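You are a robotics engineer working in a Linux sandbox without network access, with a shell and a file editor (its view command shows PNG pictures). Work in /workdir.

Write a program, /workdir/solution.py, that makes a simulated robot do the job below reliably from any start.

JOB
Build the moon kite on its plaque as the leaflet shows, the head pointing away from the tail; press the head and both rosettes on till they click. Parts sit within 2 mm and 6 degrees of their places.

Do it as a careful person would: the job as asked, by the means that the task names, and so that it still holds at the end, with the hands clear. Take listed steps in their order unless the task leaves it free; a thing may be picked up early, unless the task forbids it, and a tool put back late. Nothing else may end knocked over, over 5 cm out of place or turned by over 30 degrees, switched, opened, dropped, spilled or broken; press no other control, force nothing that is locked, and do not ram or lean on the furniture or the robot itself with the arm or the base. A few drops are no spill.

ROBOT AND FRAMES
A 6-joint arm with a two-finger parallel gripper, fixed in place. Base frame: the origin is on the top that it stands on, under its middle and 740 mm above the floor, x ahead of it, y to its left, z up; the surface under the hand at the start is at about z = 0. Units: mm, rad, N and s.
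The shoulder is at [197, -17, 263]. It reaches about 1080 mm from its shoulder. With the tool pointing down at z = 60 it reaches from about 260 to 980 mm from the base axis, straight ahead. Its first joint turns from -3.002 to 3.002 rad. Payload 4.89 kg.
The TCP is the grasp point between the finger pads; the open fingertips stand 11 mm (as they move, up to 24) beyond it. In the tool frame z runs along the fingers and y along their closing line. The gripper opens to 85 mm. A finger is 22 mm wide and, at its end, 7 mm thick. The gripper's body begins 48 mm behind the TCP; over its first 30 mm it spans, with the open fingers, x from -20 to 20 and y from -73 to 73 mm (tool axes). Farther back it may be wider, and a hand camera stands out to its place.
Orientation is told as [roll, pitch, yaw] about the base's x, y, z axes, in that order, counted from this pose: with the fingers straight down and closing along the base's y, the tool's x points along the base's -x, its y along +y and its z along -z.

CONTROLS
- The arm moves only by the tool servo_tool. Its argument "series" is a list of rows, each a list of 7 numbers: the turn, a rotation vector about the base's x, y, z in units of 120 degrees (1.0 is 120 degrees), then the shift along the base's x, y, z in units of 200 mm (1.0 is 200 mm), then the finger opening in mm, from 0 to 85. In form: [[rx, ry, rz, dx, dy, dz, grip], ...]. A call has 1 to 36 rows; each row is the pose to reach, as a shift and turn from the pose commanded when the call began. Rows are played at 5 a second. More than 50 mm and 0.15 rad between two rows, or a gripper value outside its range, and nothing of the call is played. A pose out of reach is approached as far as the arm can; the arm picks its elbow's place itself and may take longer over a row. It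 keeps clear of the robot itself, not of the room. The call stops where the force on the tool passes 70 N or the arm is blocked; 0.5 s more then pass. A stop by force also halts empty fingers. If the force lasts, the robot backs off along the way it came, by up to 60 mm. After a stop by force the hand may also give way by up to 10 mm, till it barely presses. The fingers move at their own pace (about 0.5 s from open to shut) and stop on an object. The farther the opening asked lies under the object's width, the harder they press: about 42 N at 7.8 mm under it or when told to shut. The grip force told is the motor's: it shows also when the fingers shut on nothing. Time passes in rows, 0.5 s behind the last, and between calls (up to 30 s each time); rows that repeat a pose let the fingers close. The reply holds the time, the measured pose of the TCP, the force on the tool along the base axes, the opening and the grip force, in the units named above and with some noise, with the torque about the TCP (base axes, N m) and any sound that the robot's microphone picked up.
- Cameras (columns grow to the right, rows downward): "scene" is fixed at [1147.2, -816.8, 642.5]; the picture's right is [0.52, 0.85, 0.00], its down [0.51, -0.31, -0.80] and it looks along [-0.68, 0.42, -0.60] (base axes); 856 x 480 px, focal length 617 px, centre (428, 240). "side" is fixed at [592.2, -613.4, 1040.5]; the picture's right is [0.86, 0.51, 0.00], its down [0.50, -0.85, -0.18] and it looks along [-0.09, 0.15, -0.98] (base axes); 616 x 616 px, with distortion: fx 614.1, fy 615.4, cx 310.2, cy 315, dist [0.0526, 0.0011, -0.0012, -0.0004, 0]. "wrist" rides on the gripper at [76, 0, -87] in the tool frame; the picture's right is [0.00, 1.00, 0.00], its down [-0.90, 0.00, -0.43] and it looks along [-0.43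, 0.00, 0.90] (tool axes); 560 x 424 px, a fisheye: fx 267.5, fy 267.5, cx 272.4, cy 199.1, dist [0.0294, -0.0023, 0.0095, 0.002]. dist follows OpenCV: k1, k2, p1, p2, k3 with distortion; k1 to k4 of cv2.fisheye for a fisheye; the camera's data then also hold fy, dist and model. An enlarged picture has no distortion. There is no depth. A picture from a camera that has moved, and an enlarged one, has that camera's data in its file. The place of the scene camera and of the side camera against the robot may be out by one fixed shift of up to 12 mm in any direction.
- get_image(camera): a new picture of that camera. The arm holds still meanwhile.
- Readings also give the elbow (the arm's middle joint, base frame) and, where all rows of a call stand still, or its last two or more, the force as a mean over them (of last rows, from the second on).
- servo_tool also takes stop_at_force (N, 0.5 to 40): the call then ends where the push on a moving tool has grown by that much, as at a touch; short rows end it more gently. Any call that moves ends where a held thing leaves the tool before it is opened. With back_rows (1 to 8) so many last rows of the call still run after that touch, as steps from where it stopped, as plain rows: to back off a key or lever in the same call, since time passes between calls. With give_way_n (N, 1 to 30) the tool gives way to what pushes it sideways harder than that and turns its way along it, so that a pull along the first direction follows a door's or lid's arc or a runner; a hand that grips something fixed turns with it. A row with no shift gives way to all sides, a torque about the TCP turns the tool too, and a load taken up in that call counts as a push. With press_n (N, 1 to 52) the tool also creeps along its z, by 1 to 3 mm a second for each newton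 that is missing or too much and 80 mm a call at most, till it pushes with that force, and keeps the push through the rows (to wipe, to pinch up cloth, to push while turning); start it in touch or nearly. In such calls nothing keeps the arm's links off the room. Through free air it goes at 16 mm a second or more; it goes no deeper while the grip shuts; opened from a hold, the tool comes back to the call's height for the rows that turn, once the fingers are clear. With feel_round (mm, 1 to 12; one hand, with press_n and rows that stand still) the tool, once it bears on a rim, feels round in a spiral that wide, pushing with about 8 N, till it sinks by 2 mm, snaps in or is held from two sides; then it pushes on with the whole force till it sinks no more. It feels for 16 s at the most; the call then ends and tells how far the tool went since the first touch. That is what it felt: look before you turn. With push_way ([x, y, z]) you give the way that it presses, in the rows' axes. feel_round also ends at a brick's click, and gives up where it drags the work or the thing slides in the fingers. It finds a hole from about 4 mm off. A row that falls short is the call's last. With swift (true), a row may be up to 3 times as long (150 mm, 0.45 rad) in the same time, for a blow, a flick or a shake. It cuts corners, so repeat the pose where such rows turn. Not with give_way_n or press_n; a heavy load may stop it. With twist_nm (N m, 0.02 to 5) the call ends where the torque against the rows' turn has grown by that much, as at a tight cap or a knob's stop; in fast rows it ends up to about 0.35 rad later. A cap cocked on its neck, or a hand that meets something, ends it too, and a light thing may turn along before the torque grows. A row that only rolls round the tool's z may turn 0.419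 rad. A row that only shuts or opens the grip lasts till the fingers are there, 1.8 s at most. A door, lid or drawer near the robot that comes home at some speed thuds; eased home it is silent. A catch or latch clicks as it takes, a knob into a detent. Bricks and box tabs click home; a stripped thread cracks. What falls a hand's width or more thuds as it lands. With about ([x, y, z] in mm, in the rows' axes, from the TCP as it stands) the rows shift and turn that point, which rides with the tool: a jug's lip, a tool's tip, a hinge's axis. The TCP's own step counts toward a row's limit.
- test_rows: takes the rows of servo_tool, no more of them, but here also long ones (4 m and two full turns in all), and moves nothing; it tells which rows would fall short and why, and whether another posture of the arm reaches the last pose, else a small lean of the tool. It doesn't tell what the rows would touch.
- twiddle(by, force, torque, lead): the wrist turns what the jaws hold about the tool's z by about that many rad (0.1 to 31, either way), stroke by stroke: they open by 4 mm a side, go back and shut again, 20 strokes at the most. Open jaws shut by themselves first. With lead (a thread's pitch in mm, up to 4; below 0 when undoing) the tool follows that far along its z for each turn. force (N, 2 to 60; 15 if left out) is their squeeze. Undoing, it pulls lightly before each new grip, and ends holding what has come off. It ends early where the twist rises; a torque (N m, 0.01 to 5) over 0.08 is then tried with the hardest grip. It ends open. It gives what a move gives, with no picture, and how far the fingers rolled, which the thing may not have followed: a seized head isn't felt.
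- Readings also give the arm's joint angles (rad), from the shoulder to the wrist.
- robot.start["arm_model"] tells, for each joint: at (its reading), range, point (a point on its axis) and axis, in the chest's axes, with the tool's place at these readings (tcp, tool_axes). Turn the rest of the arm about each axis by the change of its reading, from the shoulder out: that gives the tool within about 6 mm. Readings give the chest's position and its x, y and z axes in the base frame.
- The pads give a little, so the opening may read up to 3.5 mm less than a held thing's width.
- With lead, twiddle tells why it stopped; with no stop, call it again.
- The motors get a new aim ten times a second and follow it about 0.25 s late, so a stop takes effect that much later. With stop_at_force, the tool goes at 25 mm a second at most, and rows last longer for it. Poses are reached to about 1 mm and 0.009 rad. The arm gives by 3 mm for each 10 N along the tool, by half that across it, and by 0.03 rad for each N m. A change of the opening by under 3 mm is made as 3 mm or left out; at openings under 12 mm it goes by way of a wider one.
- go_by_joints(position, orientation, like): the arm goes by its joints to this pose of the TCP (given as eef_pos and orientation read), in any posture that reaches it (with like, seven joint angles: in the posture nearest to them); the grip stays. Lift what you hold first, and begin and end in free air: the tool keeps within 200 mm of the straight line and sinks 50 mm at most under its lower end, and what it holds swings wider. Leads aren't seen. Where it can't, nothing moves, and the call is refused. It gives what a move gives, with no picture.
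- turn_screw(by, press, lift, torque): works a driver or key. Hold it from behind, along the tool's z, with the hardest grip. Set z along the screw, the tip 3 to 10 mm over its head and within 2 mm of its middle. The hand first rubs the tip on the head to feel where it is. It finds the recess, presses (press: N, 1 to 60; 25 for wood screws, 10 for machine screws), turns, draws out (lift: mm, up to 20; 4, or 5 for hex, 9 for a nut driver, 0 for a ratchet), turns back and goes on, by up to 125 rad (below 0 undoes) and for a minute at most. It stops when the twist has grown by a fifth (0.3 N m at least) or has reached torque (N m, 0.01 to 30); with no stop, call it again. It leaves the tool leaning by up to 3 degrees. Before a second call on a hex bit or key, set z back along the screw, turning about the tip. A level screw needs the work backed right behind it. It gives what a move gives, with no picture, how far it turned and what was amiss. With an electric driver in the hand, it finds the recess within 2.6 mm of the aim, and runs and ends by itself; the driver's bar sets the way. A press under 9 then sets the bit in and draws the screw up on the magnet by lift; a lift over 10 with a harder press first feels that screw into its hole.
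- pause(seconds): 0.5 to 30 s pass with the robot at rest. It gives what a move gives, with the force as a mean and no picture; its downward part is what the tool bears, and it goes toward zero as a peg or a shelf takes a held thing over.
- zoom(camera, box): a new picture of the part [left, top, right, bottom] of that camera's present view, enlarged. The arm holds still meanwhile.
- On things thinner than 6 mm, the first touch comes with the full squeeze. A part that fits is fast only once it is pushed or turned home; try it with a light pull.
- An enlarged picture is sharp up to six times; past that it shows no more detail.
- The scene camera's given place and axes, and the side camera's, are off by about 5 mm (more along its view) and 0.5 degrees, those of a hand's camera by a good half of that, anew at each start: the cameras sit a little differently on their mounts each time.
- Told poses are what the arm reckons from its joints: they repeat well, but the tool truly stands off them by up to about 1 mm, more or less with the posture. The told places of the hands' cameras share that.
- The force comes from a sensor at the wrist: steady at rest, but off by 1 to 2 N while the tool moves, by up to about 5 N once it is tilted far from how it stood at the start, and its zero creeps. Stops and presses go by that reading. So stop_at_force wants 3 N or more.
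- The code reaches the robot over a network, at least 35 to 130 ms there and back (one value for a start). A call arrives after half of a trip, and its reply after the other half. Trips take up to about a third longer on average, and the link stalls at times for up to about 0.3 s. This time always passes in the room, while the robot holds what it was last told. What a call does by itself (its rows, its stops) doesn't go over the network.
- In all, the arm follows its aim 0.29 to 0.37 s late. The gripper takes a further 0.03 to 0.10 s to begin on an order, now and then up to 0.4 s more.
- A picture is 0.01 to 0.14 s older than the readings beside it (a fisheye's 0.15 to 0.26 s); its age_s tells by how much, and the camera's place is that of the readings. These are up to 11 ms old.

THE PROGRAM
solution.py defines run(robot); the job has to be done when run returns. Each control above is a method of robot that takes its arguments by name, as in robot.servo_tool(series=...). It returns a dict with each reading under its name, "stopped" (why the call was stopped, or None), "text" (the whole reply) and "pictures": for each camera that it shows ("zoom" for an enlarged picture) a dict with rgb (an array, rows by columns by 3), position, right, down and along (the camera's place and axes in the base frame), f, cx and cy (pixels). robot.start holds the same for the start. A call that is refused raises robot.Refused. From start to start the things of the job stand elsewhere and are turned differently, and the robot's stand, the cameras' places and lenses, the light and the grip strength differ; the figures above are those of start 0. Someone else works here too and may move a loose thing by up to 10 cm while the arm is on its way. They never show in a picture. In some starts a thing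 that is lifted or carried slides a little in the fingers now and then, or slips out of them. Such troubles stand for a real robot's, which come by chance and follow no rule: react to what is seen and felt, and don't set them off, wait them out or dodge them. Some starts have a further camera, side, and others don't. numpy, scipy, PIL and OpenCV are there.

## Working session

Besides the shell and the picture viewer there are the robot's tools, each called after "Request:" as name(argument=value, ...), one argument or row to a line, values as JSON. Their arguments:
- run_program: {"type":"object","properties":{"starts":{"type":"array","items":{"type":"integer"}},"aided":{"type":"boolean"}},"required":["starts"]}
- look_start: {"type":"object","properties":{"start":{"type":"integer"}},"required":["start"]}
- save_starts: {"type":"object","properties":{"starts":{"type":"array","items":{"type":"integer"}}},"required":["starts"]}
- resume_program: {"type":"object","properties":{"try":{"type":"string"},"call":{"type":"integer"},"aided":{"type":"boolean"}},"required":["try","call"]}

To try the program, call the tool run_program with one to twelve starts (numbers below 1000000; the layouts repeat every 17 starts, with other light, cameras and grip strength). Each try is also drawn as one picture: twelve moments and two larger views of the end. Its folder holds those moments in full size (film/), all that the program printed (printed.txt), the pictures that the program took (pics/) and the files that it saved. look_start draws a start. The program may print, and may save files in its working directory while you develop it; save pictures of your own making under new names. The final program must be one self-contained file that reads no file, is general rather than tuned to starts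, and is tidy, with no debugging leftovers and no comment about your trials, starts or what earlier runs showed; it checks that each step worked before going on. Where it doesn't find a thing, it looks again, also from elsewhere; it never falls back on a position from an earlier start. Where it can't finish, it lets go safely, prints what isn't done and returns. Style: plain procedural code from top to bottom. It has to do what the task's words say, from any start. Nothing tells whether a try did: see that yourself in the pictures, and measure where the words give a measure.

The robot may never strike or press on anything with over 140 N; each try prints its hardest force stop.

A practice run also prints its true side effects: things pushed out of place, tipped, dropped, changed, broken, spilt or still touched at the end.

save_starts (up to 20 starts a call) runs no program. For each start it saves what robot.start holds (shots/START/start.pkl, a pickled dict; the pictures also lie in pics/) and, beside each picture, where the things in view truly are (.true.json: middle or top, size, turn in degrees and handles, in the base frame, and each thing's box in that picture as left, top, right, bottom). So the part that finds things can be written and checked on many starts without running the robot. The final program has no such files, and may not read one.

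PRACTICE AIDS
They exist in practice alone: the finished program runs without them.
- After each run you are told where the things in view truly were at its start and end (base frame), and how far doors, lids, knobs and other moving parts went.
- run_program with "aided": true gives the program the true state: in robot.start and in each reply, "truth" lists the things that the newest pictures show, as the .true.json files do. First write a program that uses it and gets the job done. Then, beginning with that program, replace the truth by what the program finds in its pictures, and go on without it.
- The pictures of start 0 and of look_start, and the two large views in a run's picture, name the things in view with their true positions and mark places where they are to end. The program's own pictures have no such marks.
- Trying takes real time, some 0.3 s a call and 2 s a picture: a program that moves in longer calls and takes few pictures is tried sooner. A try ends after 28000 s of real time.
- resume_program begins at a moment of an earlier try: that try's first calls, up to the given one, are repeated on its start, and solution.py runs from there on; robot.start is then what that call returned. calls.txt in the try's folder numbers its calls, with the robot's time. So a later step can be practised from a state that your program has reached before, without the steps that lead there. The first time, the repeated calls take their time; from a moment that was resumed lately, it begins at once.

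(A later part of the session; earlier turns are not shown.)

Request:
run_program(
  starts=[100,101,103,105,106,110,113,117],
)

```text
start 100: the program ran to its end; ended at 544 s after 388 calls; force stops 0; side effects: none; picture: runs/020_start100/film.png
truly, at the start (base frame, mm): kite plaque middle [543.0, -308.0, 26.0], turned 4.0 degrees; crescent tail middle [287.0, -296.0, 21.0], turned 1.0 degrees; kite wing middle [280.0, -416.0, 21.0], turned -2.0 degrees; humming bow middle [790.0, -437.0, 21.0], turned 2.0 degrees; waist piece middle [790.0, -367.0, 21.0], turned 92.0 degrees; rosette middle [870.0, -275.0, 7.0], turned -14.0 degrees; rosette middle [752.0, -275.0, 7.0], turned -144.0 degrees; kite head middle [655.0, -539.0, 7.0], turned 112.0 degrees; leaflet middle [496.0, -18.0, 133.0], turned 0.0 degrees
truly, at the end (base frame, mm): kite plaque middle [543.0, -308.0, 26.0], turned 4.0 degrees; crescent tail middle [547.0, -366.0, 33.0], turned 4.0 degrees; kite wing middle [542.0, -284.0, 33.0], turned 4.0 degrees; humming bow middle [539.0, -233.0, 33.0], turned 4.0 degrees; waist piece middle [546.0, -339.0, 39.0], turned 4.0 degrees; rosette middle [542.0, -290.0, 49.0], turned 40.0 degrees; rosette middle [549.0, -388.0, 49.0], turned -141.0 degrees; kite head middle [537.0, -215.0, 43.0], turned 3.0 degrees; leaflet middle [496.0, -18.0, 133.0], turned 0.0 degrees
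The kite is built.
n: fetch 13, put_on False 6, descents 11, survey 2, press_home 1, snaps 3, stops 9, leant 0, lost 0 {' snap'}
sg+g+g+g |r[136.97 -15.56]g |r[ 0.04 -79.97]g+g |r[105.49 15.84]sRpppg |r[-0.02 18.03]g+g+g |h[ 23.12 -53.41]g |h[ 20.31 -52.38]dg+

start 101: the program ran to its end; ended at 1449 s after 919 calls; force stops 2, the hardest at 70 N; side effects: none; picture: runs/020_start101/film.png
truly, at the start (base frame, mm): kite plaque middle [546.0, -218.0, 26.0], turned 7.0 degrees; crescent tail middle [279.0, -211.0, 21.0], turned 3.0 degrees; kite wing middle [280.0, -316.0, 21.0], turned -2.0 degrees; humming bow middle [790.0, -337.0, 21.0], turned 2.0 degrees; waist piece middle [790.0, -267.0, 21.0], turned 92.0 degrees; rosette middle [735.0, -207.0, 7.0], turned -88.0 degrees; rosette middle [676.0, -481.0, 7.0], turned 9.0 degrees; kite head middle [672.0, -414.0, 7.0], turned 67.0 degrees; leaflet middle [556.0, 37.0, 133.0], turned -2.0 degrees
truly, at the end (base frame, mm): kite plaque middle [546.0, -218.0, 26.0], turned 7.0 degrees; crescent tail middle [553.0, -277.0, 33.0], turned 6.0 degrees; kite wing middle [543.0, -194.0, 33.0], turned 7.0 degrees; humming bow middle [537.0, -144.0, 33.0], turned 7.0 degrees; waist piece middle [549.0, -249.0, 39.0], turned 7.0 degrees; rosette middle [555.0, -298.0, 49.0], turned 29.0 degrees; rosette middle [544.0, -200.0, 49.0], turned -41.0 degrees; kite head middle [535.0, -126.0, 43.0], turned 6.0 degrees; leaflet middle [556.0, 37.0, 133.0], turned -2.0 degrees
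The kite is built.
n: fetch 13, put_on False 6, descents 7, survey 7, press_home 0, snaps 3, stops 27, leant 0, lost 0 {' snap '}
sg+g+g+g |r[ -0.02 -79.94]g |r[ 71.57 -220.72]sRp!ppg+sRppg |r[-60.11 -67. ]g |r[-55.9 -60.54]sRpppg+g+g |h[ 5.52 -10.64]sRxdxdxdxR~p~xdxdxdxsRxdxdxdxRxdxdxd!xsRxdxdxdxRxdpppg |h[ 39.36 -96.4 ]g+

start 103: the program ran to its end; ended at 875 s after 568 calls; force stops 0; side effects: none; picture: runs/020_start103/film.png
truly, at the start (base frame, mm): kite plaque middle [559.0, -214.0, 26.0], turned -3.0 degrees; crescent tail middle [279.0, -205.0, 21.0], turned 0.0 degrees; kite wing middle [303.0, -312.0, 21.0], turned 3.0 degrees; humming bow middle [790.0, -337.0, 21.0], turned 2.0 degrees; waist piece middle [790.0, -267.0, 21.0], turned 92.0 degrees; rosette middle [807.0, -475.0, 7.0], turned 143.0 degrees; rosette middle [937.0, -208.0, 7.0], turned -126.0 degrees; kite head middle [692.0, -405.0, 7.0], turned -76.0 degrees; leaflet middle [598.0, 66.0, 133.0], turned -3.0 degrees
truly, at the end (base frame, mm): kite plaque middle [559.0, -210.0, 26.0], turned -2.0 degrees; crescent tail middle [557.0, -268.0, 33.0], turned -2.0 degrees; kite wing middle [559.0, -185.0, 33.0], turned -2.0 degrees; humming bow middle [562.0, -134.0, 33.0], turned -2.0 degrees; waist piece middle [557.0, -240.0, 39.0], turned 178.0 degrees; rosette middle [556.0, -290.0, 49.0], turned 110.0 degrees; rosette middle [559.0, -192.0, 49.0], turned 7.0 degrees; kite head middle [562.0, -117.0, 43.0], turned -2.0 degrees; leaflet middle [598.0, 66.0, 133.0], turned -3.0 degrees
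The kite is built.
n: fetch 14, put_on False 7, descents 7, survey 4, press_home 0, snaps 3, stops 15, leant 0, lost 0 {' snap'}
sg~g+g+g+g |r[152.72 -36.44]g |r[ 110.51 -150.43]g+sRp~p~ppg |r[ -56.66 -105.19]sRpp~ppg |r[-26.2 -38.44]g+g+g |h[0.13 0.06]sRxd~xdxdppg |h[ 49.92 -144.43]g+

start 105: the program ran to its end; ended at 730 s after 435 calls; force stops 0; side effects: none; picture: runs/020_start105/film.png
truly, at the start (base frame, mm): kite plaque middle [560.0, -323.0, 26.0], turned -179.0 degrees; crescent tail middle [280.0, -258.0, 21.0], turned 8.0 degrees; kite wing middle [280.0, -366.0, 21.0], turned -2.0 degrees; humming bow middle [790.0, -387.0, 21.0], turned 2.0 degrees; waist piece middle [790.0, -305.0, 21.0], turned 92.0 degrees; rosette middle [776.0, -493.0, 7.0], turned -88.0 degrees; rosette middle [748.0, -118.0, 7.0], turned -67.0 degrees; kite head middle [927.0, -371.0, 7.0], turned 131.0 degrees; leaflet middle [463.0, -73.0, 133.0], turned 1.0 degrees
truly, at the end (base frame, mm): 
Stopped: the rosette was not found, or could not be gripped. Not on the kite: rosette, bow, head.
n: fetch 8, put_on False 3, descents 4, survey 6, press_home 0, snaps 1, stops 10, leant 1, lost 0 {' snap'}
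sg+g+g+g |r[-38.18 -35.14]g |r[-19.06 -57.37]dg+g |r[-55.38 -46.61]sRppRx?sRRx?sRRx?sRRx?sRpxdxdxdxRx?

start 106: the program ran to its end; ended at 1214 s after 803 calls; force stops 0; side effects: none; picture: runs/020_start106/film.png
truly, at the start (base frame, mm): kite plaque middle [483.0, -335.0, 26.0], turned -1.0 degrees; crescent tail middle [228.0, -288.0, 21.0], turned 2.0 degrees; kite wing middle [230.0, -416.0, 21.0], turned -2.0 degrees; humming bow middle [740.0, -437.0, 21.0], turned 2.0 degrees; waist piece middle [740.0, -367.0, 21.0], turned 92.0 degrees; rosette middle [650.0, -366.0, 7.0], turned 7.0 degrees; rosette middle [700.0, -521.0, 7.0], turned 9.0 degrees; kite head middle [587.0, -530.0, 7.0], turned 11.0 degrees; leaflet middle [564.0, -64.0, 133.0], turned -6.0 degrees
truly, at the end (base frame, mm): kite plaque middle [483.0, -335.0, 26.0], turned -1.0 degrees; crescent tail middle [483.0, -393.0, 33.0], turned -1.0 degrees; kite wing middle [483.0, -310.0, 33.0], turned -1.0 degrees; humming bow middle [484.0, -260.0, 33.0], turned -1.0 degrees; waist piece middle [483.0, -365.0, 39.0], turned 179.0 degrees; rosette middle [483.0, -317.0, 49.0], turned -140.0 degrees; rosette middle [482.0, -415.0, 49.0], turned 175.0 degrees; kite head middle [484.0, -242.0, 43.0], turned 0.0 degrees; leaflet middle [564.0, -64.0, 133.0], turned -6.0 degrees
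The kite is built.
n: fetch 13, put_on False 6, descents 9, survey 6, press_home 1, snaps 3, stops 25, leant 0, lost 0 {' snap'}
sg+g+g+g |r[107.42 -47.53]g |r[ 98.5 -126.2]sRppg+sRppg |r[-21.8 -38.17]g |r[-28.48 -59.51]g+g+g |h[ 45.79 -36.85]g |h[40.7 -7.79]dXdXsdXdXdXdXRxdxdxdxRxdxdxdxsdXdXdXdXRxdxdxdxRxdxdxdxsdXdXdXdXRxdxdpg+

start 110: the program ran to its end; ended at 984 s after 601 calls; force stops 1, the hardest at 70 N; side effects: none; picture: runs/020_start110/film.png
truly, at the start (base frame, mm): kite plaque middle [548.0, -279.0, 26.0], turned 3.0 degrees; crescent tail middle [281.0, -237.0, 21.0], turned 8.0 degrees; kite wing middle [280.0, -366.0, 21.0], turned -2.0 degrees; humming bow middle [790.0, -387.0, 21.0], turned 2.0 degrees; waist piece middle [790.0, -317.0, 21.0], turned 92.0 degrees; rosette middle [762.0, -483.0, 7.0], turned 98.0 degrees; rosette middle [431.0, -457.0, 7.0], turned 92.0 degrees; kite head middle [791.0, -178.0, 7.0], turned 76.0 degrees; leaflet middle [482.0, 4.0, 133.0], turned -2.0 degrees
truly, at the end (base frame, mm): kite plaque middle [549.0, -279.0, 26.0], turned 3.0 degrees; crescent tail middle [551.0, -338.0, 33.0], turned 3.0 degrees; kite wing middle [547.0, -255.0, 33.0], turned 3.0 degrees; humming bow middle [545.0, -204.0, 33.0], turned 3.0 degrees; waist piece middle [550.0, -310.0, 39.0], turned 3.0 degrees; rosette middle [548.0, -261.0, 49.0], turned -72.0 degrees; rosette middle [552.0, -359.0, 49.0], turned -101.0 degrees; kite head middle [544.0, -186.0, 43.0], turned 3.0 degrees; leaflet middle [485.0, 4.0, 133.0], turned -3.0 degrees
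The kite is built.
n: fetch 14, put_on False 7, descents 7, survey 5, press_home 0, snaps 3, stops 16, leant 0, lost 0 {' snap', ' snap '}
sg+g+g~g+g |r[ 0.02 -79.95]g |r[-15.95 -89.84]g+g |r[ 39.18 -26.6 ]g |r[ 34.23 -21.64]sRxdxdxdpp~ppR?sg+g+g |h[150.22 52.06]g |h[33.36 13.49]sRxd!xdpp~?R?sRpppg+

start 113: the program ran to its end; ended at 631 s after 424 calls; force stops 1, the hardest at 88 N; side effects: none; picture: runs/020_start113/film.png
truly, at the start (base frame, mm): kite plaque middle [549.0, -331.0, 26.0], turned -2.0 degrees; crescent tail middle [277.0, -302.0, 21.0], turned 2.0 degrees; kite wing middle [267.0, -407.0, 21.0], turned 1.0 degrees; humming bow middle [790.0, -437.0, 21.0], turned 2.0 degrees; waist piece middle [790.0, -367.0, 21.0], turned 92.0 degrees; rosette middle [751.0, -297.0, 7.0], turned -8.0 degrees; rosette middle [702.0, -526.0, 7.0], turned -176.0 degrees; kite head middle [919.0, -400.0, 7.0], turned 110.0 degrees; leaflet middle [476.0, -42.0, 133.0], turned 7.0 degrees
truly, at the end (base frame, mm): kite plaque middle [549.0, -331.0, 26.0], turned -2.0 degrees; crescent tail middle [548.0, -390.0, 33.0], turned -2.0 degrees; kite wing middle [550.0, -307.0, 33.0], turned -2.0 degrees; humming bow middle [552.0, -257.0, 33.0], turned -2.0 degrees; waist piece middle [549.0, -363.0, 39.0], turned 178.0 degrees; rosette middle [547.0, -411.0, 49.0], turned -9.0 degrees; rosette middle [550.0, -313.0, 49.0], turned -179.0 degrees; kite head middle [552.0, -239.0, 43.0], turned -2.0 degrees; leaflet middle [476.0, -42.0, 133.0], turned 7.0 degrees
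The kite is built.
n: fetch 14, put_on False 7, descents 8, survey 5, press_home 1, snaps 3, stops 9, leant 0, lost 0 {' snap ', ' snap'}
sg~g+g+g+g |r[ 30.12 -62.24]g |r[ 25.44 -65.36]g+sg |r[ 80.22 -87.14]g |r[ 71.45 -76.79]g+g+g |h[11.72 -1.77]sRppg |h[121.73 41.28]sRpp~?R?sg+!

start 117: the program ran to its end; ended at 787 s after 513 calls; force stops 0; side effects: none; picture: runs/020_start117/film.png
truly, at the start (base frame, mm): kite plaque middle [543.0, -308.0, 26.0], turned 4.0 degrees; crescent tail middle [287.0, -296.0, 21.0], turned 1.0 degrees; kite wing middle [280.0, -416.0, 21.0], turned -2.0 degrees; humming bow middle [790.0, -437.0, 21.0], turned 2.0 degrees; waist piece middle [790.0, -367.0, 21.0], turned 92.0 degrees; rosette middle [870.0, -275.0, 7.0], turned -14.0 degrees; rosette middle [752.0, -275.0, 7.0], turned -144.0 degrees; kite head middle [655.0, -539.0, 7.0], turned 112.0 degrees
truly, at the end (base frame, mm): kite plaque middle [543.0, -308.0, 26.0], turned 4.0 degrees; crescent tail middle [547.0, -366.0, 33.0], turned 4.0 degrees; kite wing middle [541.0, -284.0, 33.0], turned 4.0 degrees; humming bow middle [539.0, -233.0, 33.0], turned 4.0 degrees; waist piece middle [545.0, -339.0, 39.0], turned 4.0 degrees; rosette middle [548.0, -388.0, 49.0], turned -14.0 degrees; rosette middle [542.0, -290.0, 49.0], turned 39.0 degrees; kite head middle [537.0, -215.0, 43.0], turned 4.0 degrees; leaflet middle [496.0, -18.0, 133.0], turned 0.0 degrees
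The kite is built.
n: fetch 13, put_on False 6, descents 7, survey 6, press_home 0, snaps 3, stops 10, leant 0, lost 0 {' snap'}
sg+g+g+g |r[157.86 -6.42]g |r[ 11.77 -76.81]g+sg |r[60.05 29.78]sRp~?R?sRpppg |r[60.64 20.49]g+g+g |h[ 32.39 -75.01]sRppg |h[110.19 10.37]sRpppg+
```

```bash
cd /workdir; for r in 113 101 110; do echo == $r; grep -n -B7 -A3 -E "its limit|blocked" runs/020_start$r/log.txt | cut -c1-260; done; echo == 105;  grep -n -B5 -A3 leant runs/020_start105/log.txt | cut -c1-330
```

```text
== 113
998-  c412 servo_tool 7 {'stop_at_force': 8} t617 [551.8, -246.9, 78.2] [0.002, -0.005, -1.572] F [-0.9, -0.7, 2.3] STOP stopped in row 7: the force on the tool changed by as much a g 0.0 30.0 
999-> press
1000-  c413 servo_tool 4  t619 [551.9, -247.0, 78.1] [0.002, -0.003, -1.572] F [-2.4, 0.6, 8.9]  g 0.0 30.0 
1001-  c414 servo_tool 4  t620 [552.3, -247.0, 78.0] [0.002, -0.003, -1.572] F [-2.8, 1.6, 13.9]  g 0.0 29.9 
1002-  c415 servo_tool 4  t622 [552.7, -247.5, 77.6] [0.003, 0.002, -1.573] F [-1.5, 1.5, 18.4]  g 0.0 29.7 
1003-  c416 servo_tool 4  t623 [553.1, -247.5, 77.2] [0.002, 0.002, -1.573] F [-1.8, 3.0, 23.1]  g 0.0 29.9 
1004-  c417 servo_tool 4  t625 [553.1, -247.3, 76.8] [0.003, 0.004, -1.573] F [-2.7, 4.0, 27.8]  g 0.0 29.6 
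1005:  c418 servo_tool 4  t626 [552.4, -247.3, 73.4] [-0.002, 0.003, -1.573] F [-0.8, -0.4, 1.3] STOP stopped in row 3: the force on the tool passed its limit at 88 N (the readings are from after the stop); the commanded pose is now the measured one g 0.0 30.3
1006-  c419 servo_tool 2  t627 [552.4, -247.3, 73.4] [-0.002, 0.003, -1.573] F [-1.0, 0.2, 1.8]  g 0.0 29.8 stops so far: 1, the hardest at 88 N
1007-< press False cpu 0.0
1008-  c420 servo_tool 2  t628 [552.5, -247.4, 98.4] [0.0, 0.002, -1.573] F [-1.0, -0.6, 0.1]  g 0.0 26.5 stops so far: 1, the hardest at 88 N
== 101
379-  c140 servo_tool 8  t200 [606.4, -297.1, 62.1] [0.002, 0.002, -0.838] F [-0.5, -0.3, 0.5]  g 23.5 47.2 
380-  c141 servo_tool 5  t202 [605.8, -296.6, 107.1] [0.002, 0.002, -0.838] F [-0.4, -0.5, -0.2]  g 23.5 47.2 
381-< pinch True cpu 0.0
382-> lay_down
383-  c142 servo_tool 11  t205 [405.8, -439.3, 107.3] [0.0, 0.0, -1.145] F [0.2, -0.5, -0.2]  g 23.5 47.5 
384-  c143 servo_tool 2  t206 [406.6, -438.9, 64.4] [0.0, 0.0, -1.145] F [-0.6, -0.6, 0.4]  g 23.5 47.0 
385-  c144 servo_tool 1  t207 [406.5, -438.9, 64.5] [0.0, 0.0, -1.145] F [-0.6, -0.7, 0.3]  g 23.5 47.3 
386:  c145 servo_tool 12 {'stop_at_force': 4} t210 [406.5, -438.8, 25.9] [0.0, 0.002, -1.145] F [-0.6, -0.4, 0.2] STOP stopped in row 12: the force on the tool passed its limit at 70 N (the readings are from after the stop); the commanded pose is now the measu
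387-  c146 servo_tool 1  t211 [406.3, -438.7, 27.2] [0.0, 0.002, -1.145] F [-0.1, -0.3, -0.2]  g 23.5 47.2 stops so far: 1, the hardest at 70 N
388-  c147 servo_tool 3  t212 [406.3, -438.7, 27.2] [0.0, 0.0, -1.145] F [-0.4, -0.5, 0.1]  g 31.5 0.0 stops so far: 1, the hardest at 70 N
389-  c148 servo_tool 6  t214 [406.4, -438.7, 61.8] [0.0, 0.0, -1.145] F [0.0, -0.2, -0.3]  g 31.5 0.1 stops so far: 1, the hardest at 70 N
--
1515-  c706 zoom {'camera': 'wrist', 'box': [207, 33, 338, 130]}
1516-< look_down ['..', '(605.00 -231.97 34.00 | 0.00 0.00 0.00)', '..'] cpu 0.1
1517-> slide_clear head (0, 84, 50)
1518-  c707 servo_tool 6  t1104 [606.1, -233.1, 92.0] [0.002, -0.003, 0.106] F [-0.6, -0.4, 0.9]  g 0.0 35.1 stops so far: 1, the hardest at 70 N
1519-  c708 servo_tool 3  t1106 [606.3, -233.2, 83.1] [0.0, -0.003, 0.106] F [-0.6, -0.3, 0.7]  g 0.0 35.5 stops so far: 1, the hardest at 70 N
1520-  c709 servo_tool 9 {'stop_at_force': 4} t1108 [606.7, -233.3, 57.4] [0.0, -0.003, 0.106] F [-0.2, -0.3, 1.2] STOP stopped in row 9: the force on the tool changed by as much a g 0.0 35.1 stops so far: 1, the hardest at 70 N
1521-  c710 servo_tool 2  t1109 [606.7, -233.2, 57.4] [0.0, -0.001, 0.106] F [-0.4, 0.3, 3.7]  g 0.0 39.2 stops so far: 1, the hardest at 70 N
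1522:  c711 servo_tool 8  t1112 [614.6, -229.7, 57.6] [0.002, -0.001, 0.106] F [0.0, -0.3, 0.3] STOP stopped in row 8: the force on the tool passed its limit at 70 N (the readings are from after the stop); the commanded pose is now the measured one g 0.0 35.6 
1523-  c712 servo_tool 4  t1113 [614.5, -230.0, 97.3] [0.0, -0.003, 0.106] F [-0.2, 0.1, 0.6]  g 0.0 35.2 stops so far: 2, the hardest at 70 N
1524-< slide_clear True cpu 0.7
1525-> look_down head (0, 84, 50)
== 110
1022-> plan_pinch
1023-< plan_pinch ['(597.52 -223.15 59.68 | 0.00 0.00 -102.00)', 42.62, 55.62] cpu 0.1
1024-> pinch
1025-  c453 servo_tool 20  t722 [588.1, -197.7, 123.5] [-0.002, -0.002, -0.423] F [-0.6, 0.7, -1.1]  g 55.7 0.0 
1026-  c454 servo_tool 14  t725 [598.0, -223.1, 119.4] [-0.005, -0.002, -1.783] F [-0.8, 0.9, -0.6]  g 55.7 0.0 
1027-  c455 servo_tool 3  t726 [597.7, -223.0, 84.3] [-0.005, -0.002, -1.783] F [-0.4, 0.6, 0.4]  g 55.7 0.1 
1028-  c456 servo_tool 8 {'stop_at_force': 4} t729 [598.1, -223.1, 59.9] [-0.005, -0.002, -1.783] F [-0.9, 0.3, 0.4]  g 55.7 0.0 
1029:  c457 servo_tool 12  t732 [597.7, -224.2, 65.0] [0.003, -0.003, -1.782] F [-1.6, 0.2, 5.5] STOP stopped in row 8: the force on the tool passed its limit at 70 N (the readings are from after the stop); the commanded pose is now the measured one g 21.6 5.2
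1030-  c458 servo_tool 3  t734 [597.7, -224.0, 65.4] [0.003, -0.002, -1.782] F [-0.6, 0.0, -0.4]  g 55.7 0.0 stops so far: 1, the hardest at 70 N
1031-  c459 servo_tool 4  t736 [596.9, -223.4, 106.6] [0.003, -0.002, -1.782] F [-0.7, 0.0, -1.0]  g 55.7 0.0 stops so far: 1, the hardest at 70 N
1032-< pinch False cpu 0.1
== 105
478-< pinch True cpu 0.0
479-> lay_down
480-  c195 servo_tool 18  t307 [418.9, -542.3, 106.6] [-0.005, -0.004, -1.192] F [0.1, -0.5, -0.9]  g 22.6 36.6 
481-  c196 servo_tool 2  t308 [419.4, -541.7, 63.9] [-0.004, -0.002, -1.192] F [-0.2, -0.9, -0.1]  g 22.6 37.0 
482-  c197 servo_tool 1  t309 [419.4, -541.8, 64.2] [-0.004, -0.002, -1.192] F [0.1, -0.9, -0.3]  g 22.6 36.8 
483:  c198 servo_tool 12 {'stop_at_force': 4} t312 [419.7, -542.4, 25.9] [-0.004, -0.002, -1.192] F [-0.2, -1.0, 0.4] STOP stopped in row 12: the force on the tool changed by as much  g 22.6 36.9 the upper arm leant on something, up to 5 N
484-  c199 servo_tool 1  t313 [419.4, -542.2, 26.8] [-0.004, -0.002, -1.192] F [-0.4, -0.7, -0.4]  g 22.6 36.9 
485-  c200 servo_tool 3  t314 [419.5, -542.2, 26.8] [-0.004, -0.002, -1.192] F [-0.3, -1.1, -0.2]  g 30.3 0.0 
486-  c201 servo_tool 6  t316 [419.6, -542.1, 61.6] [-0.004, -0.002, -1.192] F [0.2, -0.8, -1.3]  g 30.3 0.0 
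```

```bash
cd /workdir; cat > dev/t40.py <<'E'
import glob,re
rows=[]
for f in sorted(glob.glob('runs/0[12]*/log.txt')):
    L=open(f).read().split('\n'); mode=None; prev=None; part=None
    for i,l in enumerate(L):
        if l.startswith('> put_on'): mode='held'; part=l.split()[2]
        if l.startswith('> press_home'): mode='home'; part=l.split()[2]
        m=re.search(r'F \[([-\d., ]+)\]',l)
        if m and l.startswith('  c'):
            F=float(m.group(1).split(',')[2])
            if 'snap' in l:
                st=re.search(r'limit at (\d+)',l)
                rows.append((part,mode,prev,F,st.group(1) if st else '',f.split('/')[1]))
            prev=F
import numpy as np
for part in ('rosette','head'):
  for mode in ('held','home'):
    r=[x for x in rows if x[0]==part and x[1]==mode]
    print(part,mode,len(r),sorted(round(x[2]) for x in r))
for x in rows:
    if x[4] or x[1]=='home': print(x)
E
python3 dev/t40.py; grep -h "its limit" runs/0[12]*/log.txt | grep -o "limit at [0-9]* N" | sort | uniq -c
```

```text
rosette held 122 [-1, 0, 2, 2, 3, 3, 3, 3, 3, 3, 3, 3, 3, 3, 3, 4, 4, 4, 4, 4, 4, 4, 4, 4, 4, 4, 4, 4, 4, 4, 4, 4, 4, 4, 4, 4, 4, 4, 4, 4, 4, 4, 4, 4, 5, 5, 5, 5, 5, 5, 5, 5, 6, 6, 6, 6, 6, 7, 7, 7, 7, 8, 8, 8, 8, 8, 8, 8, 8, 8, 8, 9, 9, 9, 9, 9, 9, 9, 10, 10, 10, 10, 10, 10, 10, 10, 10, 10, 10, 10, 10, 10, 10, 10, 10, 10, 10, 10, 10, 10, 10, 10, 10, 10, 10, 10, 10, 10, 10, 10, 11, 11, 11, 11, 11, 11, 11, 11, 11, 11, 11, 11]
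rosette home 0 []
head held 31 [12, 13, 13, 14, 14, 14, 14, 14, 15, 15, 16, 16, 17, 18, 18, 18, 19, 20, 20, 20, 21, 21, 21, 21, 22, 23, 24, 24, 25, 25, 26]
head home 13 [25, 25, 26, 28, 28, 28, 28, 28, 30, 30, 30, 31, 37]
('(0,', 'home', 29.2, 24.9, '', '010_start10')
('(0,', 'home', 25.8, 25.0, '', '010_start6')
('(0,', 'home', 28.9, 27.3, '', '011_start13')
('(0,', 'home', 23.1, 18.9, '', '011_start14')
('(0,', 'home', 27.8, 27.1, '', '011_start16')
('(0,', 'home', 25.8, 23.6, '', '011_start19')
('head', 'home', 27.9, 26.8, '', '012_start100')
('head', 'home', 25.2, 20.4, '', '012_start106')
('head', 'home', 29.5, 26.9, '', '012_start109')
('head', 'home', 31.0, 27.8, '', '012_start111')
('head', 'home', 27.9, 25.6, '', '014_start112')
('head', 'home', 28.2, 25.9, '', '017_start113')
('head', 'home', 25.8, 25.3, '', '017_start114')
('head', 'home', 30.5, 26.3, '', '019_start119')
('head', 'home', 29.5, 27.0, '', '019_start123')
('head', 'home', 37.0, 34.8, '', '019_start125')
('head', 'home', 28.1, 26.2, '', '020_start100')
('head', 'home', 25.1, 20.0, '', '020_start106')
('head', 'home', 27.8, 1.3, '88', '020_start113')
      4 limit at 70 N
      1 limit at 88 N
```

```bash
cd /workdir; for r in 012_start100 012_start111 017_start113 019_start125 020_start100 020_start106 020_start113; do echo == $r; awk '/^> press_home/{p=1} p&&/^  c/{print substr($0,1,150) (/snap/?" SNAP":"")} /^< press_home/{p=0}' runs/$r/log.txt | tail -6; done; grep -B8 -A2 "its limit" runs/011_start19/log.txt | cut -c1-220
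```

```text
== 012_start100
  c190 servo_tool 4  t253 [538.2, -223.5, 77.8] [0.0, -0.002, -1.908] F [-1.3, 2.1, 17.8]  g 0.0 34.4 
  c191 servo_tool 4  t255 [538.8, -223.9, 77.3] [0.002, 0.0, -1.907] F [-1.9, 3.0, 24.4]  g 0.0 34.7 
  c192 servo_tool 4  t256 [538.9, -223.9, 76.8] [0.002, 0.0, -1.907] F [-1.5, 3.4, 27.9]  g 0.0 35.0 
  c193 servo_tool 4  t258 [537.9, -223.5, 72.7] [-0.003, -0.002, -1.908] F [-5.8, 5.1, 26.8]  g 0.0 34.7 heard: snap SNAP
  c194 servo_tool 5  t260 [537.9, -223.5, 73.1] [-0.003, -0.002, -1.908] F [-0.6, 0.4, 4.2]  g 0.0 34.8 
  c195 servo_tool 2  t261 [537.2, -223.0, 97.5] [-0.002, -0.002, -1.908] F [-0.6, 0.0, 0.0]  g 0.0 36.2 
== 012_start111
  c195 servo_tool 4  t253 [534.4, -165.2, 77.6] [0.0, 0.002, -1.208] F [-3.3, 3.1, 18.7]  g 0.0 41.1 
  c196 servo_tool 4  t255 [534.3, -165.3, 77.4] [0.002, 0.002, -1.208] F [-3.1, 4.1, 23.7]  g 0.0 41.0 
  c197 servo_tool 4  t256 [534.4, -165.3, 76.7] [0.002, 0.004, -1.208] F [-4.3, 5.5, 31.0]  g 0.0 40.6 
  c198 servo_tool 4  t258 [533.7, -165.5, 72.7] [-0.002, 0.0, -1.208] F [-7.0, 4.7, 27.8]  g 0.0 41.1 heard: snap SNAP
  c199 servo_tool 5  t259 [533.7, -165.4, 73.1] [-0.002, 0.0, -1.208] F [-1.5, 1.0, 4.2]  g 0.0 40.7 
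  c200 servo_tool 2  t260 [533.4, -165.4, 97.0] [-0.002, 0.0, -1.208] F [-0.2, 0.5, 0.3]  g 0.0 38.4 
== 017_start113
  c415 servo_tool 4  t587 [551.9, -247.3, 77.6] [0.002, 0.003, -1.188] F [-3.8, 3.4, 19.2]  g 0.0 30.1 
  c416 servo_tool 4  t588 [551.7, -247.4, 77.2] [0.003, 0.002, -1.189] F [-2.3, 3.3, 23.5]  g 0.0 29.6 
  c417 servo_tool 4  t590 [551.8, -247.4, 76.6] [0.003, 0.002, -1.189] F [-3.5, 3.6, 28.2]  g 0.0 30.1 
  c418 servo_tool 4  t591 [551.3, -247.5, 72.7] [0.0, 0.002, -1.189] F [-6.9, 4.4, 25.9]  g 0.0 30.0 heard: snap SNAP
  c419 servo_tool 5  t593 [551.3, -247.5, 73.1] [0.0, 0.002, -1.189] F [-1.9, 0.2, 4.0]  g 0.0 30.5 
  c420 servo_tool 2  t594 [551.1, -247.1, 97.5] [0.002, 0.002, -1.189] F [-0.2, -0.6, 0.7]  g 0.0 32.0 
== 019_start125
  c337 servo_tool 4  t476 [562.6, -288.7, 76.7] [-0.009, 0.0, 1.035] F [0.2, 0.8, 25.9]  g 0.0 36.6 
  c338 servo_tool 4  t477 [563.1, -289.0, 76.4] [-0.01, 0.0, 1.035] F [0.4, 0.6, 29.7]  g 0.0 35.5 
  c339 servo_tool 4  t479 [563.1, -289.0, 76.2] [-0.01, 0.0, 1.035] F [-1.7, 2.1, 37.0]  g 0.0 36.2 
  c340 servo_tool 4  t480 [561.0, -287.5, 72.4] [-0.003, 0.002, 1.035] F [-6.8, 5.3, 34.8]  g 0.0 37.1 heard: snap SNAP
  c341 servo_tool 6  t482 [561.0, -287.5, 73.2] [-0.002, 0.0, 1.035] F [0.5, -0.4, 2.2]  g 0.0 36.6 
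  c342 servo_tool 2  t484 [560.8, -287.3, 97.1] [-0.002, -0.001, 1.035] F [0.0, -0.8, -0.6]  g 0.0 35.7 
== 020_start100
  c379 servo_tool 4  t534 [538.6, -224.1, 78.0] [-0.002, 0.005, -1.916] F [-1.3, 2.2, 18.1]  g 0.0 35.2 
  c380 servo_tool 4  t535 [539.4, -224.1, 77.3] [0.0, 0.007, -1.916] F [-1.9, 3.0, 24.6]  g 0.0 35.4 
  c381 servo_tool 4  t537 [539.6, -223.9, 76.8] [0.003, -0.002, -1.916] F [-1.2, 3.9, 28.1]  g 0.0 34.8 
  c382 servo_tool 4  t538 [538.4, -223.3, 72.8] [0.0, -0.003, -1.916] F [-6.0, 4.1, 26.2]  g 0.0 34.2 heard: snap SNAP
  c383 servo_tool 5  t540 [538.4, -223.3, 73.2] [0.0, -0.003, -1.916] F [-0.7, 0.0, 4.1]  g 0.0 34.5 
  c384 servo_tool 2  t541 [538.4, -223.4, 97.3] [0.0, -0.001, -1.916] F [-0.2, 0.4, 0.1]  g 0.0 36.2 
== 020_start106
  c794 servo_tool 4  t1203 [483.5, -250.4, 78.0] [-0.004, 0.003, -1.168] F [-3.7, 2.2, 14.9]  g 0.0 36.1 
  c795 servo_tool 4  t1205 [483.9, -250.3, 77.8] [-0.003, 0.003, -1.166] F [-4.2, 3.4, 20.4]  g 0.0 36.5 
  c796 servo_tool 4  t1206 [483.6, -250.4, 77.4] [-0.003, 0.005, -1.166] F [-4.6, 4.7, 25.1]  g 0.0 37.0 
  c797 servo_tool 4  t1208 [483.2, -250.4, 73.0] [-0.003, 0.003, -1.166] F [-5.9, 3.9, 20.0]  g 0.0 37.4 heard: snap SNAP
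  c798 servo_tool 3  t1209 [483.2, -250.4, 73.4] [-0.004, 0.004, -1.168] F [-1.2, 0.1, 1.8]  g 0.0 36.4 
  c799 servo_tool 2  t1210 [483.1, -250.0, 97.8] [-0.004, 0.002, -1.168] F [-0.8, -0.2, 0.4]  g 0.0 37.3 
== 020_start113
  c415 servo_tool 4  t622 [552.7, -247.5, 77.6] [0.003, 0.002, -1.573] F [-1.5, 1.5, 18.4]  g 0.0 29.7 
  c416 servo_tool 4  t623 [553.1, -247.5, 77.2] [0.002, 0.002, -1.573] F [-1.8, 3.0, 23.1]  g 0.0 29.9 
  c417 servo_tool 4  t625 [553.1, -247.3, 76.8] [0.003, 0.004, -1.573] F [-2.7, 4.0, 27.8]  g 0.0 29.6 
  c418 servo_tool 4  t626 [552.4, -247.3, 73.4] [-0.002, 0.003, -1.573] F [-0.8, -0.4, 1.3] STOP stopped in row 3: the force on the tool passed its li SNAP
  c419 servo_tool 2  t627 [552.4, -247.3, 73.4] [-0.002, 0.003, -1.573] F [-1.0, 0.2, 1.8]  g 0.0 29.8 stops so far: 1, the hardest at 88 N
  c420 servo_tool 2  t628 [552.5, -247.4, 98.4] [0.0, 0.002, -1.573] F [-1.0, -0.6, 0.1]  g 0.0 26.5 stops so far: 1, the hardest at 88 N
  fit#2 tail (277.36 -335.99 23.74 | 0.22 -0.26 -1.81) share 0.79 d [ 3.81  0.37 -0.26  0.22 -0.25  2.19] f444
  c19 servo_tool 4  t30 [277.5, -336.2, 70.5] [-0.002, 0.004, -0.031] F [-0.8, 0.3, 0.5]  g 62.0 0.0 
  c20 zoom {'camera': 'wrist', 'box': [210, 43, 411, 323]}
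  fit#3 tail (277.36 -335.77 23.63 | 0.20 -0.16 -1.78) share 0.86 d [ 2.56 -0.89 -0.11  0.2  -0.16  2.22] f443
< examine ['(277.36 -335.77 23.63 | 0.00 0.00 -1.78)', [[0, -0.4, 0, 47.6], 0.0]] cpu 0.3
> grasp tail ((0, -0.4, 0, 47.6), np.float64(0.0))
  c21 servo_tool 1  t32 [277.6, -336.4, 54.6] [-0.002, 0.004, -0.031] F [-0.2, -0.6, 0.2]  g 62.0 0.1 
  c22 servo_tool 5 {'stop_at_force': 5} t33 [277.4, -336.3, 39.0] [-0.004, 0.004, -0.031] F [-0.3, -0.3, 0.4]  g 62.0 0.0 
  c23 servo_tool 3  t34 [277.3, -335.8, 39.2] [-0.002, 0.004, -0.031] F [-0.5, -0.5, -0.1] STOP stopped in row 1: the force on the tool passed its limit at 70 N (the  g 47.5 42.8 stops so far: 1, the hardest at 70 N
  c24 servo_tool 4  t36 [277.2, -335.5, 83.1] [-0.004, 0.004, -0.031] F [0.0, -0.3, -0.8] STOP stopped in row 4: the held thing left the tool; the commanded pose is  g 35.3 0.1 stops so far: 1, the hardest at 70 N
< grasp True cpu 0.0
```

```bash
cd /workdir; tail -14 runs/020_start113/calls.txt | cut -c1-160; cat > solution.py <<'E'
import numpy as np, time
def run(robot):
    print(robot.start['eef_pos'], robot.start['ft_force'])
    time.sleep(0.013)
    r = robot.servo_tool(series=[[0,0,0,0,0,-1.25/200,0],[0,0,0,0,0,-2.5/200,0],[0,0,0,0,0,-2.5/200,0],[0,0,0,0,0,-2.5/200,0]])
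    print(r['eef_pos'], r['ft_force'], r['stopped'], r.get('heard'))
E
```

```text
411 614.9 s servo_tool
412 617.1 s servo_tool
413 618.6 s servo_tool
414 620.1 s servo_tool
415 621.6 s servo_tool
416 623.1 s servo_tool
417 624.6 s servo_tool
418 625.7 s servo_tool
419 626.8 s servo_tool
420 627.9 s servo_tool
421 629.4 s servo_tool
422 629.5 s get_image
423 629.8 s zoom
424 631.1 s servo_tool
```

Request:
resume_program(
  try="020_start113",
  call=417,
)

```text
start 113: the program ran to its end; ended at 626 s after 1 calls; force stops 1, the hardest at 88 N; side effects: wau head is still touched; picture: runs/021_start113/film.png
truly, at the start (base frame, mm): kite plaque middle [549.0, -331.0, 26.0], turned -2.0 degrees; crescent tail middle [277.0, -302.0, 21.0], turned 2.0 degrees; kite wing middle [267.0, -407.0, 21.0], turned 1.0 degrees; humming bow middle [790.0, -437.0, 21.0], turned 2.0 degrees; waist piece middle [790.0, -367.0, 21.0], turned 92.0 degrees; rosette middle [751.0, -297.0, 7.0], turned -8.0 degrees; rosette middle [702.0, -526.0, 7.0], turned -176.0 degrees; kite head middle [919.0, -400.0, 7.0], turned 110.0 degrees; leaflet middle [476.0, -42.0, 133.0], turned 7.0 degrees
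truly, at the end (base frame, mm): kite plaque middle [549.0, -331.0, 26.0], turned -2.0 degrees; crescent tail middle [548.0, -390.0, 33.0], turned -2.0 degrees; kite wing middle [550.0, -307.0, 33.0], turned -2.0 degrees; humming bow middle [552.0, -257.0, 33.0], turned -2.0 degrees; waist piece middle [549.0, -363.0, 39.0], turned 178.0 degrees; rosette middle [547.0, -411.0, 49.0], turned -9.0 degrees; rosette middle [550.0, -313.0, 49.0], turned -179.0 degrees; kite head middle [552.0, -239.0, 43.0], turned -2.0 degrees; leaflet middle [476.0, -42.0, 133.0], turned 7.0 degrees
[553.1, -247.3, 76.5] [-2.7, 4.0, 27.8]
[552.3, -247.4, 73.3] [-0.8, -0.4, 1.3] stopped in row 3: the force on the tool passed its limit at 88 N (the readings are from after the stop); the commanded pose is now the measured one snap
```

```bash
cd /workdir; cat > solution.py <<'E'
import numpy as np, time
def run(robot):
    for k in range(8):
        r = robot.servo_tool(series=[[0,0,0,0,0,-0.7/200,0]]*3)
        print(r['eef_pos'], r['ft_force'], r['stopped'], r.get('heard'))
        if r.get('heard'): break
E
```

```text
(no output)
```

Request:
resume_program(
  try="020_start113",
  call=417,
)

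```text
start 113: the program ran to its end; ended at 626 s after 1 calls; force stops 1, the hardest at 88 N; side effects: wau head is still touched; picture: runs/022_start113/film.png
truly, at the start (base frame, mm): kite plaque middle [549.0, -331.0, 26.0], turned -2.0 degrees; crescent tail middle [277.0, -302.0, 21.0], turned 2.0 degrees; kite wing middle [267.0, -407.0, 21.0], turned 1.0 degrees; humming bow middle [790.0, -437.0, 21.0], turned 2.0 degrees; waist piece middle [790.0, -367.0, 21.0], turned 92.0 degrees; rosette middle [751.0, -297.0, 7.0], turned -8.0 degrees; rosette middle [702.0, -526.0, 7.0], turned -176.0 degrees; kite head middle [919.0, -400.0, 7.0], turned 110.0 degrees; leaflet middle [476.0, -42.0, 133.0], turned 7.0 degrees
truly, at the end (base frame, mm): kite plaque middle [549.0, -331.0, 26.0], turned -2.0 degrees; crescent tail middle [548.0, -390.0, 33.0], turned -2.0 degrees; kite wing middle [550.0, -307.0, 33.0], turned -2.0 degrees; humming bow middle [552.0, -257.0, 33.0], turned -2.0 degrees; waist piece middle [549.0, -363.0, 39.0], turned 178.0 degrees; rosette middle [547.0, -411.0, 49.0], turned -9.0 degrees; rosette middle [550.0, -313.0, 49.0], turned -179.0 degrees; kite head middle [552.0, -239.0, 43.0], turned -2.0 degrees; leaflet middle [476.0, -42.0, 133.0], turned 7.0 degrees
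[552.3, -247.4, 73.3] [-0.8, -0.4, 1.3] stopped in row 3: the force on the tool passed its limit at 88 N (the readings are from after the stop); the commanded pose is now the measured one snap
```

```bash
cd /workdir; cat > solution.py <<'E'
import numpy as np, time
def run(robot):
    r = robot.servo_tool(series=[[0,0,0,0,0,-8/200,0]]*3)
    print(r['eef_pos'], r['ft_force'], r['stopped'], r.get('heard'))
E
```

```text
(no output)
```

Request:
resume_program(
  try="020_start113",
  call=417,
)

```text
start 113: the program ran to its end; ended at 626 s after 1 calls; force stops 0; side effects: wau head is still touched; picture: runs/023_start113/film.png
truly, at the start (base frame, mm): kite plaque middle [549.0, -331.0, 26.0], turned -2.0 degrees; crescent tail middle [277.0, -302.0, 21.0], turned 2.0 degrees; kite wing middle [267.0, -407.0, 21.0], turned 1.0 degrees; humming bow middle [790.0, -437.0, 21.0], turned 2.0 degrees; waist piece middle [790.0, -367.0, 21.0], turned 92.0 degrees; rosette middle [751.0, -297.0, 7.0], turned -8.0 degrees; rosette middle [702.0, -526.0, 7.0], turned -176.0 degrees; kite head middle [919.0, -400.0, 7.0], turned 110.0 degrees; leaflet middle [476.0, -42.0, 133.0], turned 7.0 degrees
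truly, at the end (base frame, mm): kite plaque middle [549.0, -331.0, 26.0], turned -2.0 degrees; crescent tail middle [548.0, -390.0, 33.0], turned -2.0 degrees; kite wing middle [550.0, -307.0, 33.0], turned -2.0 degrees; humming bow middle [552.0, -257.0, 33.0], turned -2.0 degrees; waist piece middle [549.0, -363.0, 39.0], turned 178.0 degrees; rosette middle [547.0, -411.0, 49.0], turned -9.0 degrees; rosette middle [550.0, -313.0, 49.0], turned -179.0 degrees; kite head middle [552.0, -239.0, 43.0], turned -2.0 degrees; leaflet middle [476.0, -42.0, 133.0], turned 7.0 degrees
[552.2, -247.4, 72.6] [-8.4, 5.2, 38.1] None snap
```

```bash
cd /workdir; sed -n '470,640p' runs/020_start105/log.txt | grep -E "^[<>]|STOP" | cut -c1-200 | head -70
```

```text
> plan_pinch
< plan_pinch ['(672.12 -222.76 45.57 | 0.00 0.00 -30.00)', 23.88, 36.88] cpu 0.2
> pinch
< pinch True cpu 0.0
> lay_down
  c198 servo_tool 12 {'stop_at_force': 4} t312 [419.7, -542.4, 25.9] [-0.004, -0.002, -1.192] F [-0.2, -1.0, 0.4] STOP stopped in row 12: the force on the tool changed by as much  g 22.6 36.9 the uppe
< lay_down (419.63 -542.48 1.83 | -0.23 -0.11 -68.30) cpu 0.0
> look_down rosette (0, 18, 56)
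< look_down ['..', '(419.56 -543.11 14.00 | 0.00 0.00 0.00)', '..'] cpu 0.1
> shows_print
< shows_print False cpu 0.0
> plan_pinch
< plan_pinch ['(415.83 -531.98 27.35 | -0.00 -30.00 -72.00)', 23.7, 36.7] cpu 0.3
> pinch
< pinch True cpu 0.0
> lay_down
  c216 servo_tool 12 {'stop_at_force': 4} t346 [437.4, -535.1, 25.6] [0.002, 0.96, 0.373] F [1.0, -1.5, 3.1] STOP stopped in row 10: the force on the tool changed by as much  g 22.6 35.7 
< lay_down (419.01 -542.24 11.79 | 0.11 55.00 21.37) cpu 0.0
> look_down rosette (0, 18, 56)
< look_down ['..', '(422.59 -541.19 14.00 | 0.00 0.00 0.00)', '..'] cpu 0.1
> shows_print
< shows_print True cpu 0.0
> plan_pinch
< plan_pinch None cpu 0.1
< put_right None cpu 4.7
> put_right rosette (0, 18, 56)
> bare_place
< bare_place (419.25 -542.34 0.00 | 0.00 0.00 -68.37) cpu 3.7
> look_down rosette (0, 18, 56)
< look_down ['..', '(584.48 -246.59 50.00 | 0.00 0.00 0.00)', '..'] cpu 0.1
> plan_pinch
< plan_pinch ['(587.75 -246.35 61.86 | 0.00 0.00 6.00)', 14.51, 27.51] cpu 0.3
> pinch
< pinch False cpu 0.0
> look_down rosette (0, 18, 56)
< look_down None cpu 0.0
< put_right None cpu 4.4
> survey
< survey None cpu 0.2
> sightings rosette (0, 18, 56)
< sightings ['(422.62 -539.63 14.00 | 0.00 0.00 0.00)'] cpu 0.2
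> examine rosette (0, 18, 56)
< examine None cpu 0.4
> examine rosette (0, 18, 56)
< examine None cpu 0.1
> put_right rosette (0, 18, 56)
> bare_place
< bare_place (559.25 -562.34 0.00 | 0.00 0.00 -58.67) cpu 3.4
> look_down rosette (0, 18, 56)
< look_down ['..', '(422.42 -540.94 14.00 | 0.00 0.00 0.00)', '..'] cpu 0.1
> plan_pinch
< plan_pinch None cpu 0.2
< put_right None cpu 4.0
> put_right rosette (0, 18, 56)
> bare_place
< bare_place (559.25 -562.34 0.00 | 0.00 0.00 -58.67) cpu 3.3
> look_down rosette (0, 18, 56)
< look_down ['..', '(584.60 -246.56 50.00 | 0.00 0.00 0.00)', '..'] cpu 0.1
> plan_pinch
< plan_pinch ['(587.70 -246.19 61.85 | 0.00 0.00 6.00)', 14.0, 27.0] cpu 0.2
> pinch
< pinch False cpu 0.0
> look_down rosette (0, 18, 56)
< look_down None cpu 0.0
< put_right None cpu 4.0
> survey
< survey None cpu 0.1
> sightings rosette (0, 18, 56)
< sightings ['(421.48 -539.94 14.00 | 0.00 0.00 0.00)'] cpu 0.2
> examine rosette (0, 18, 56)
```

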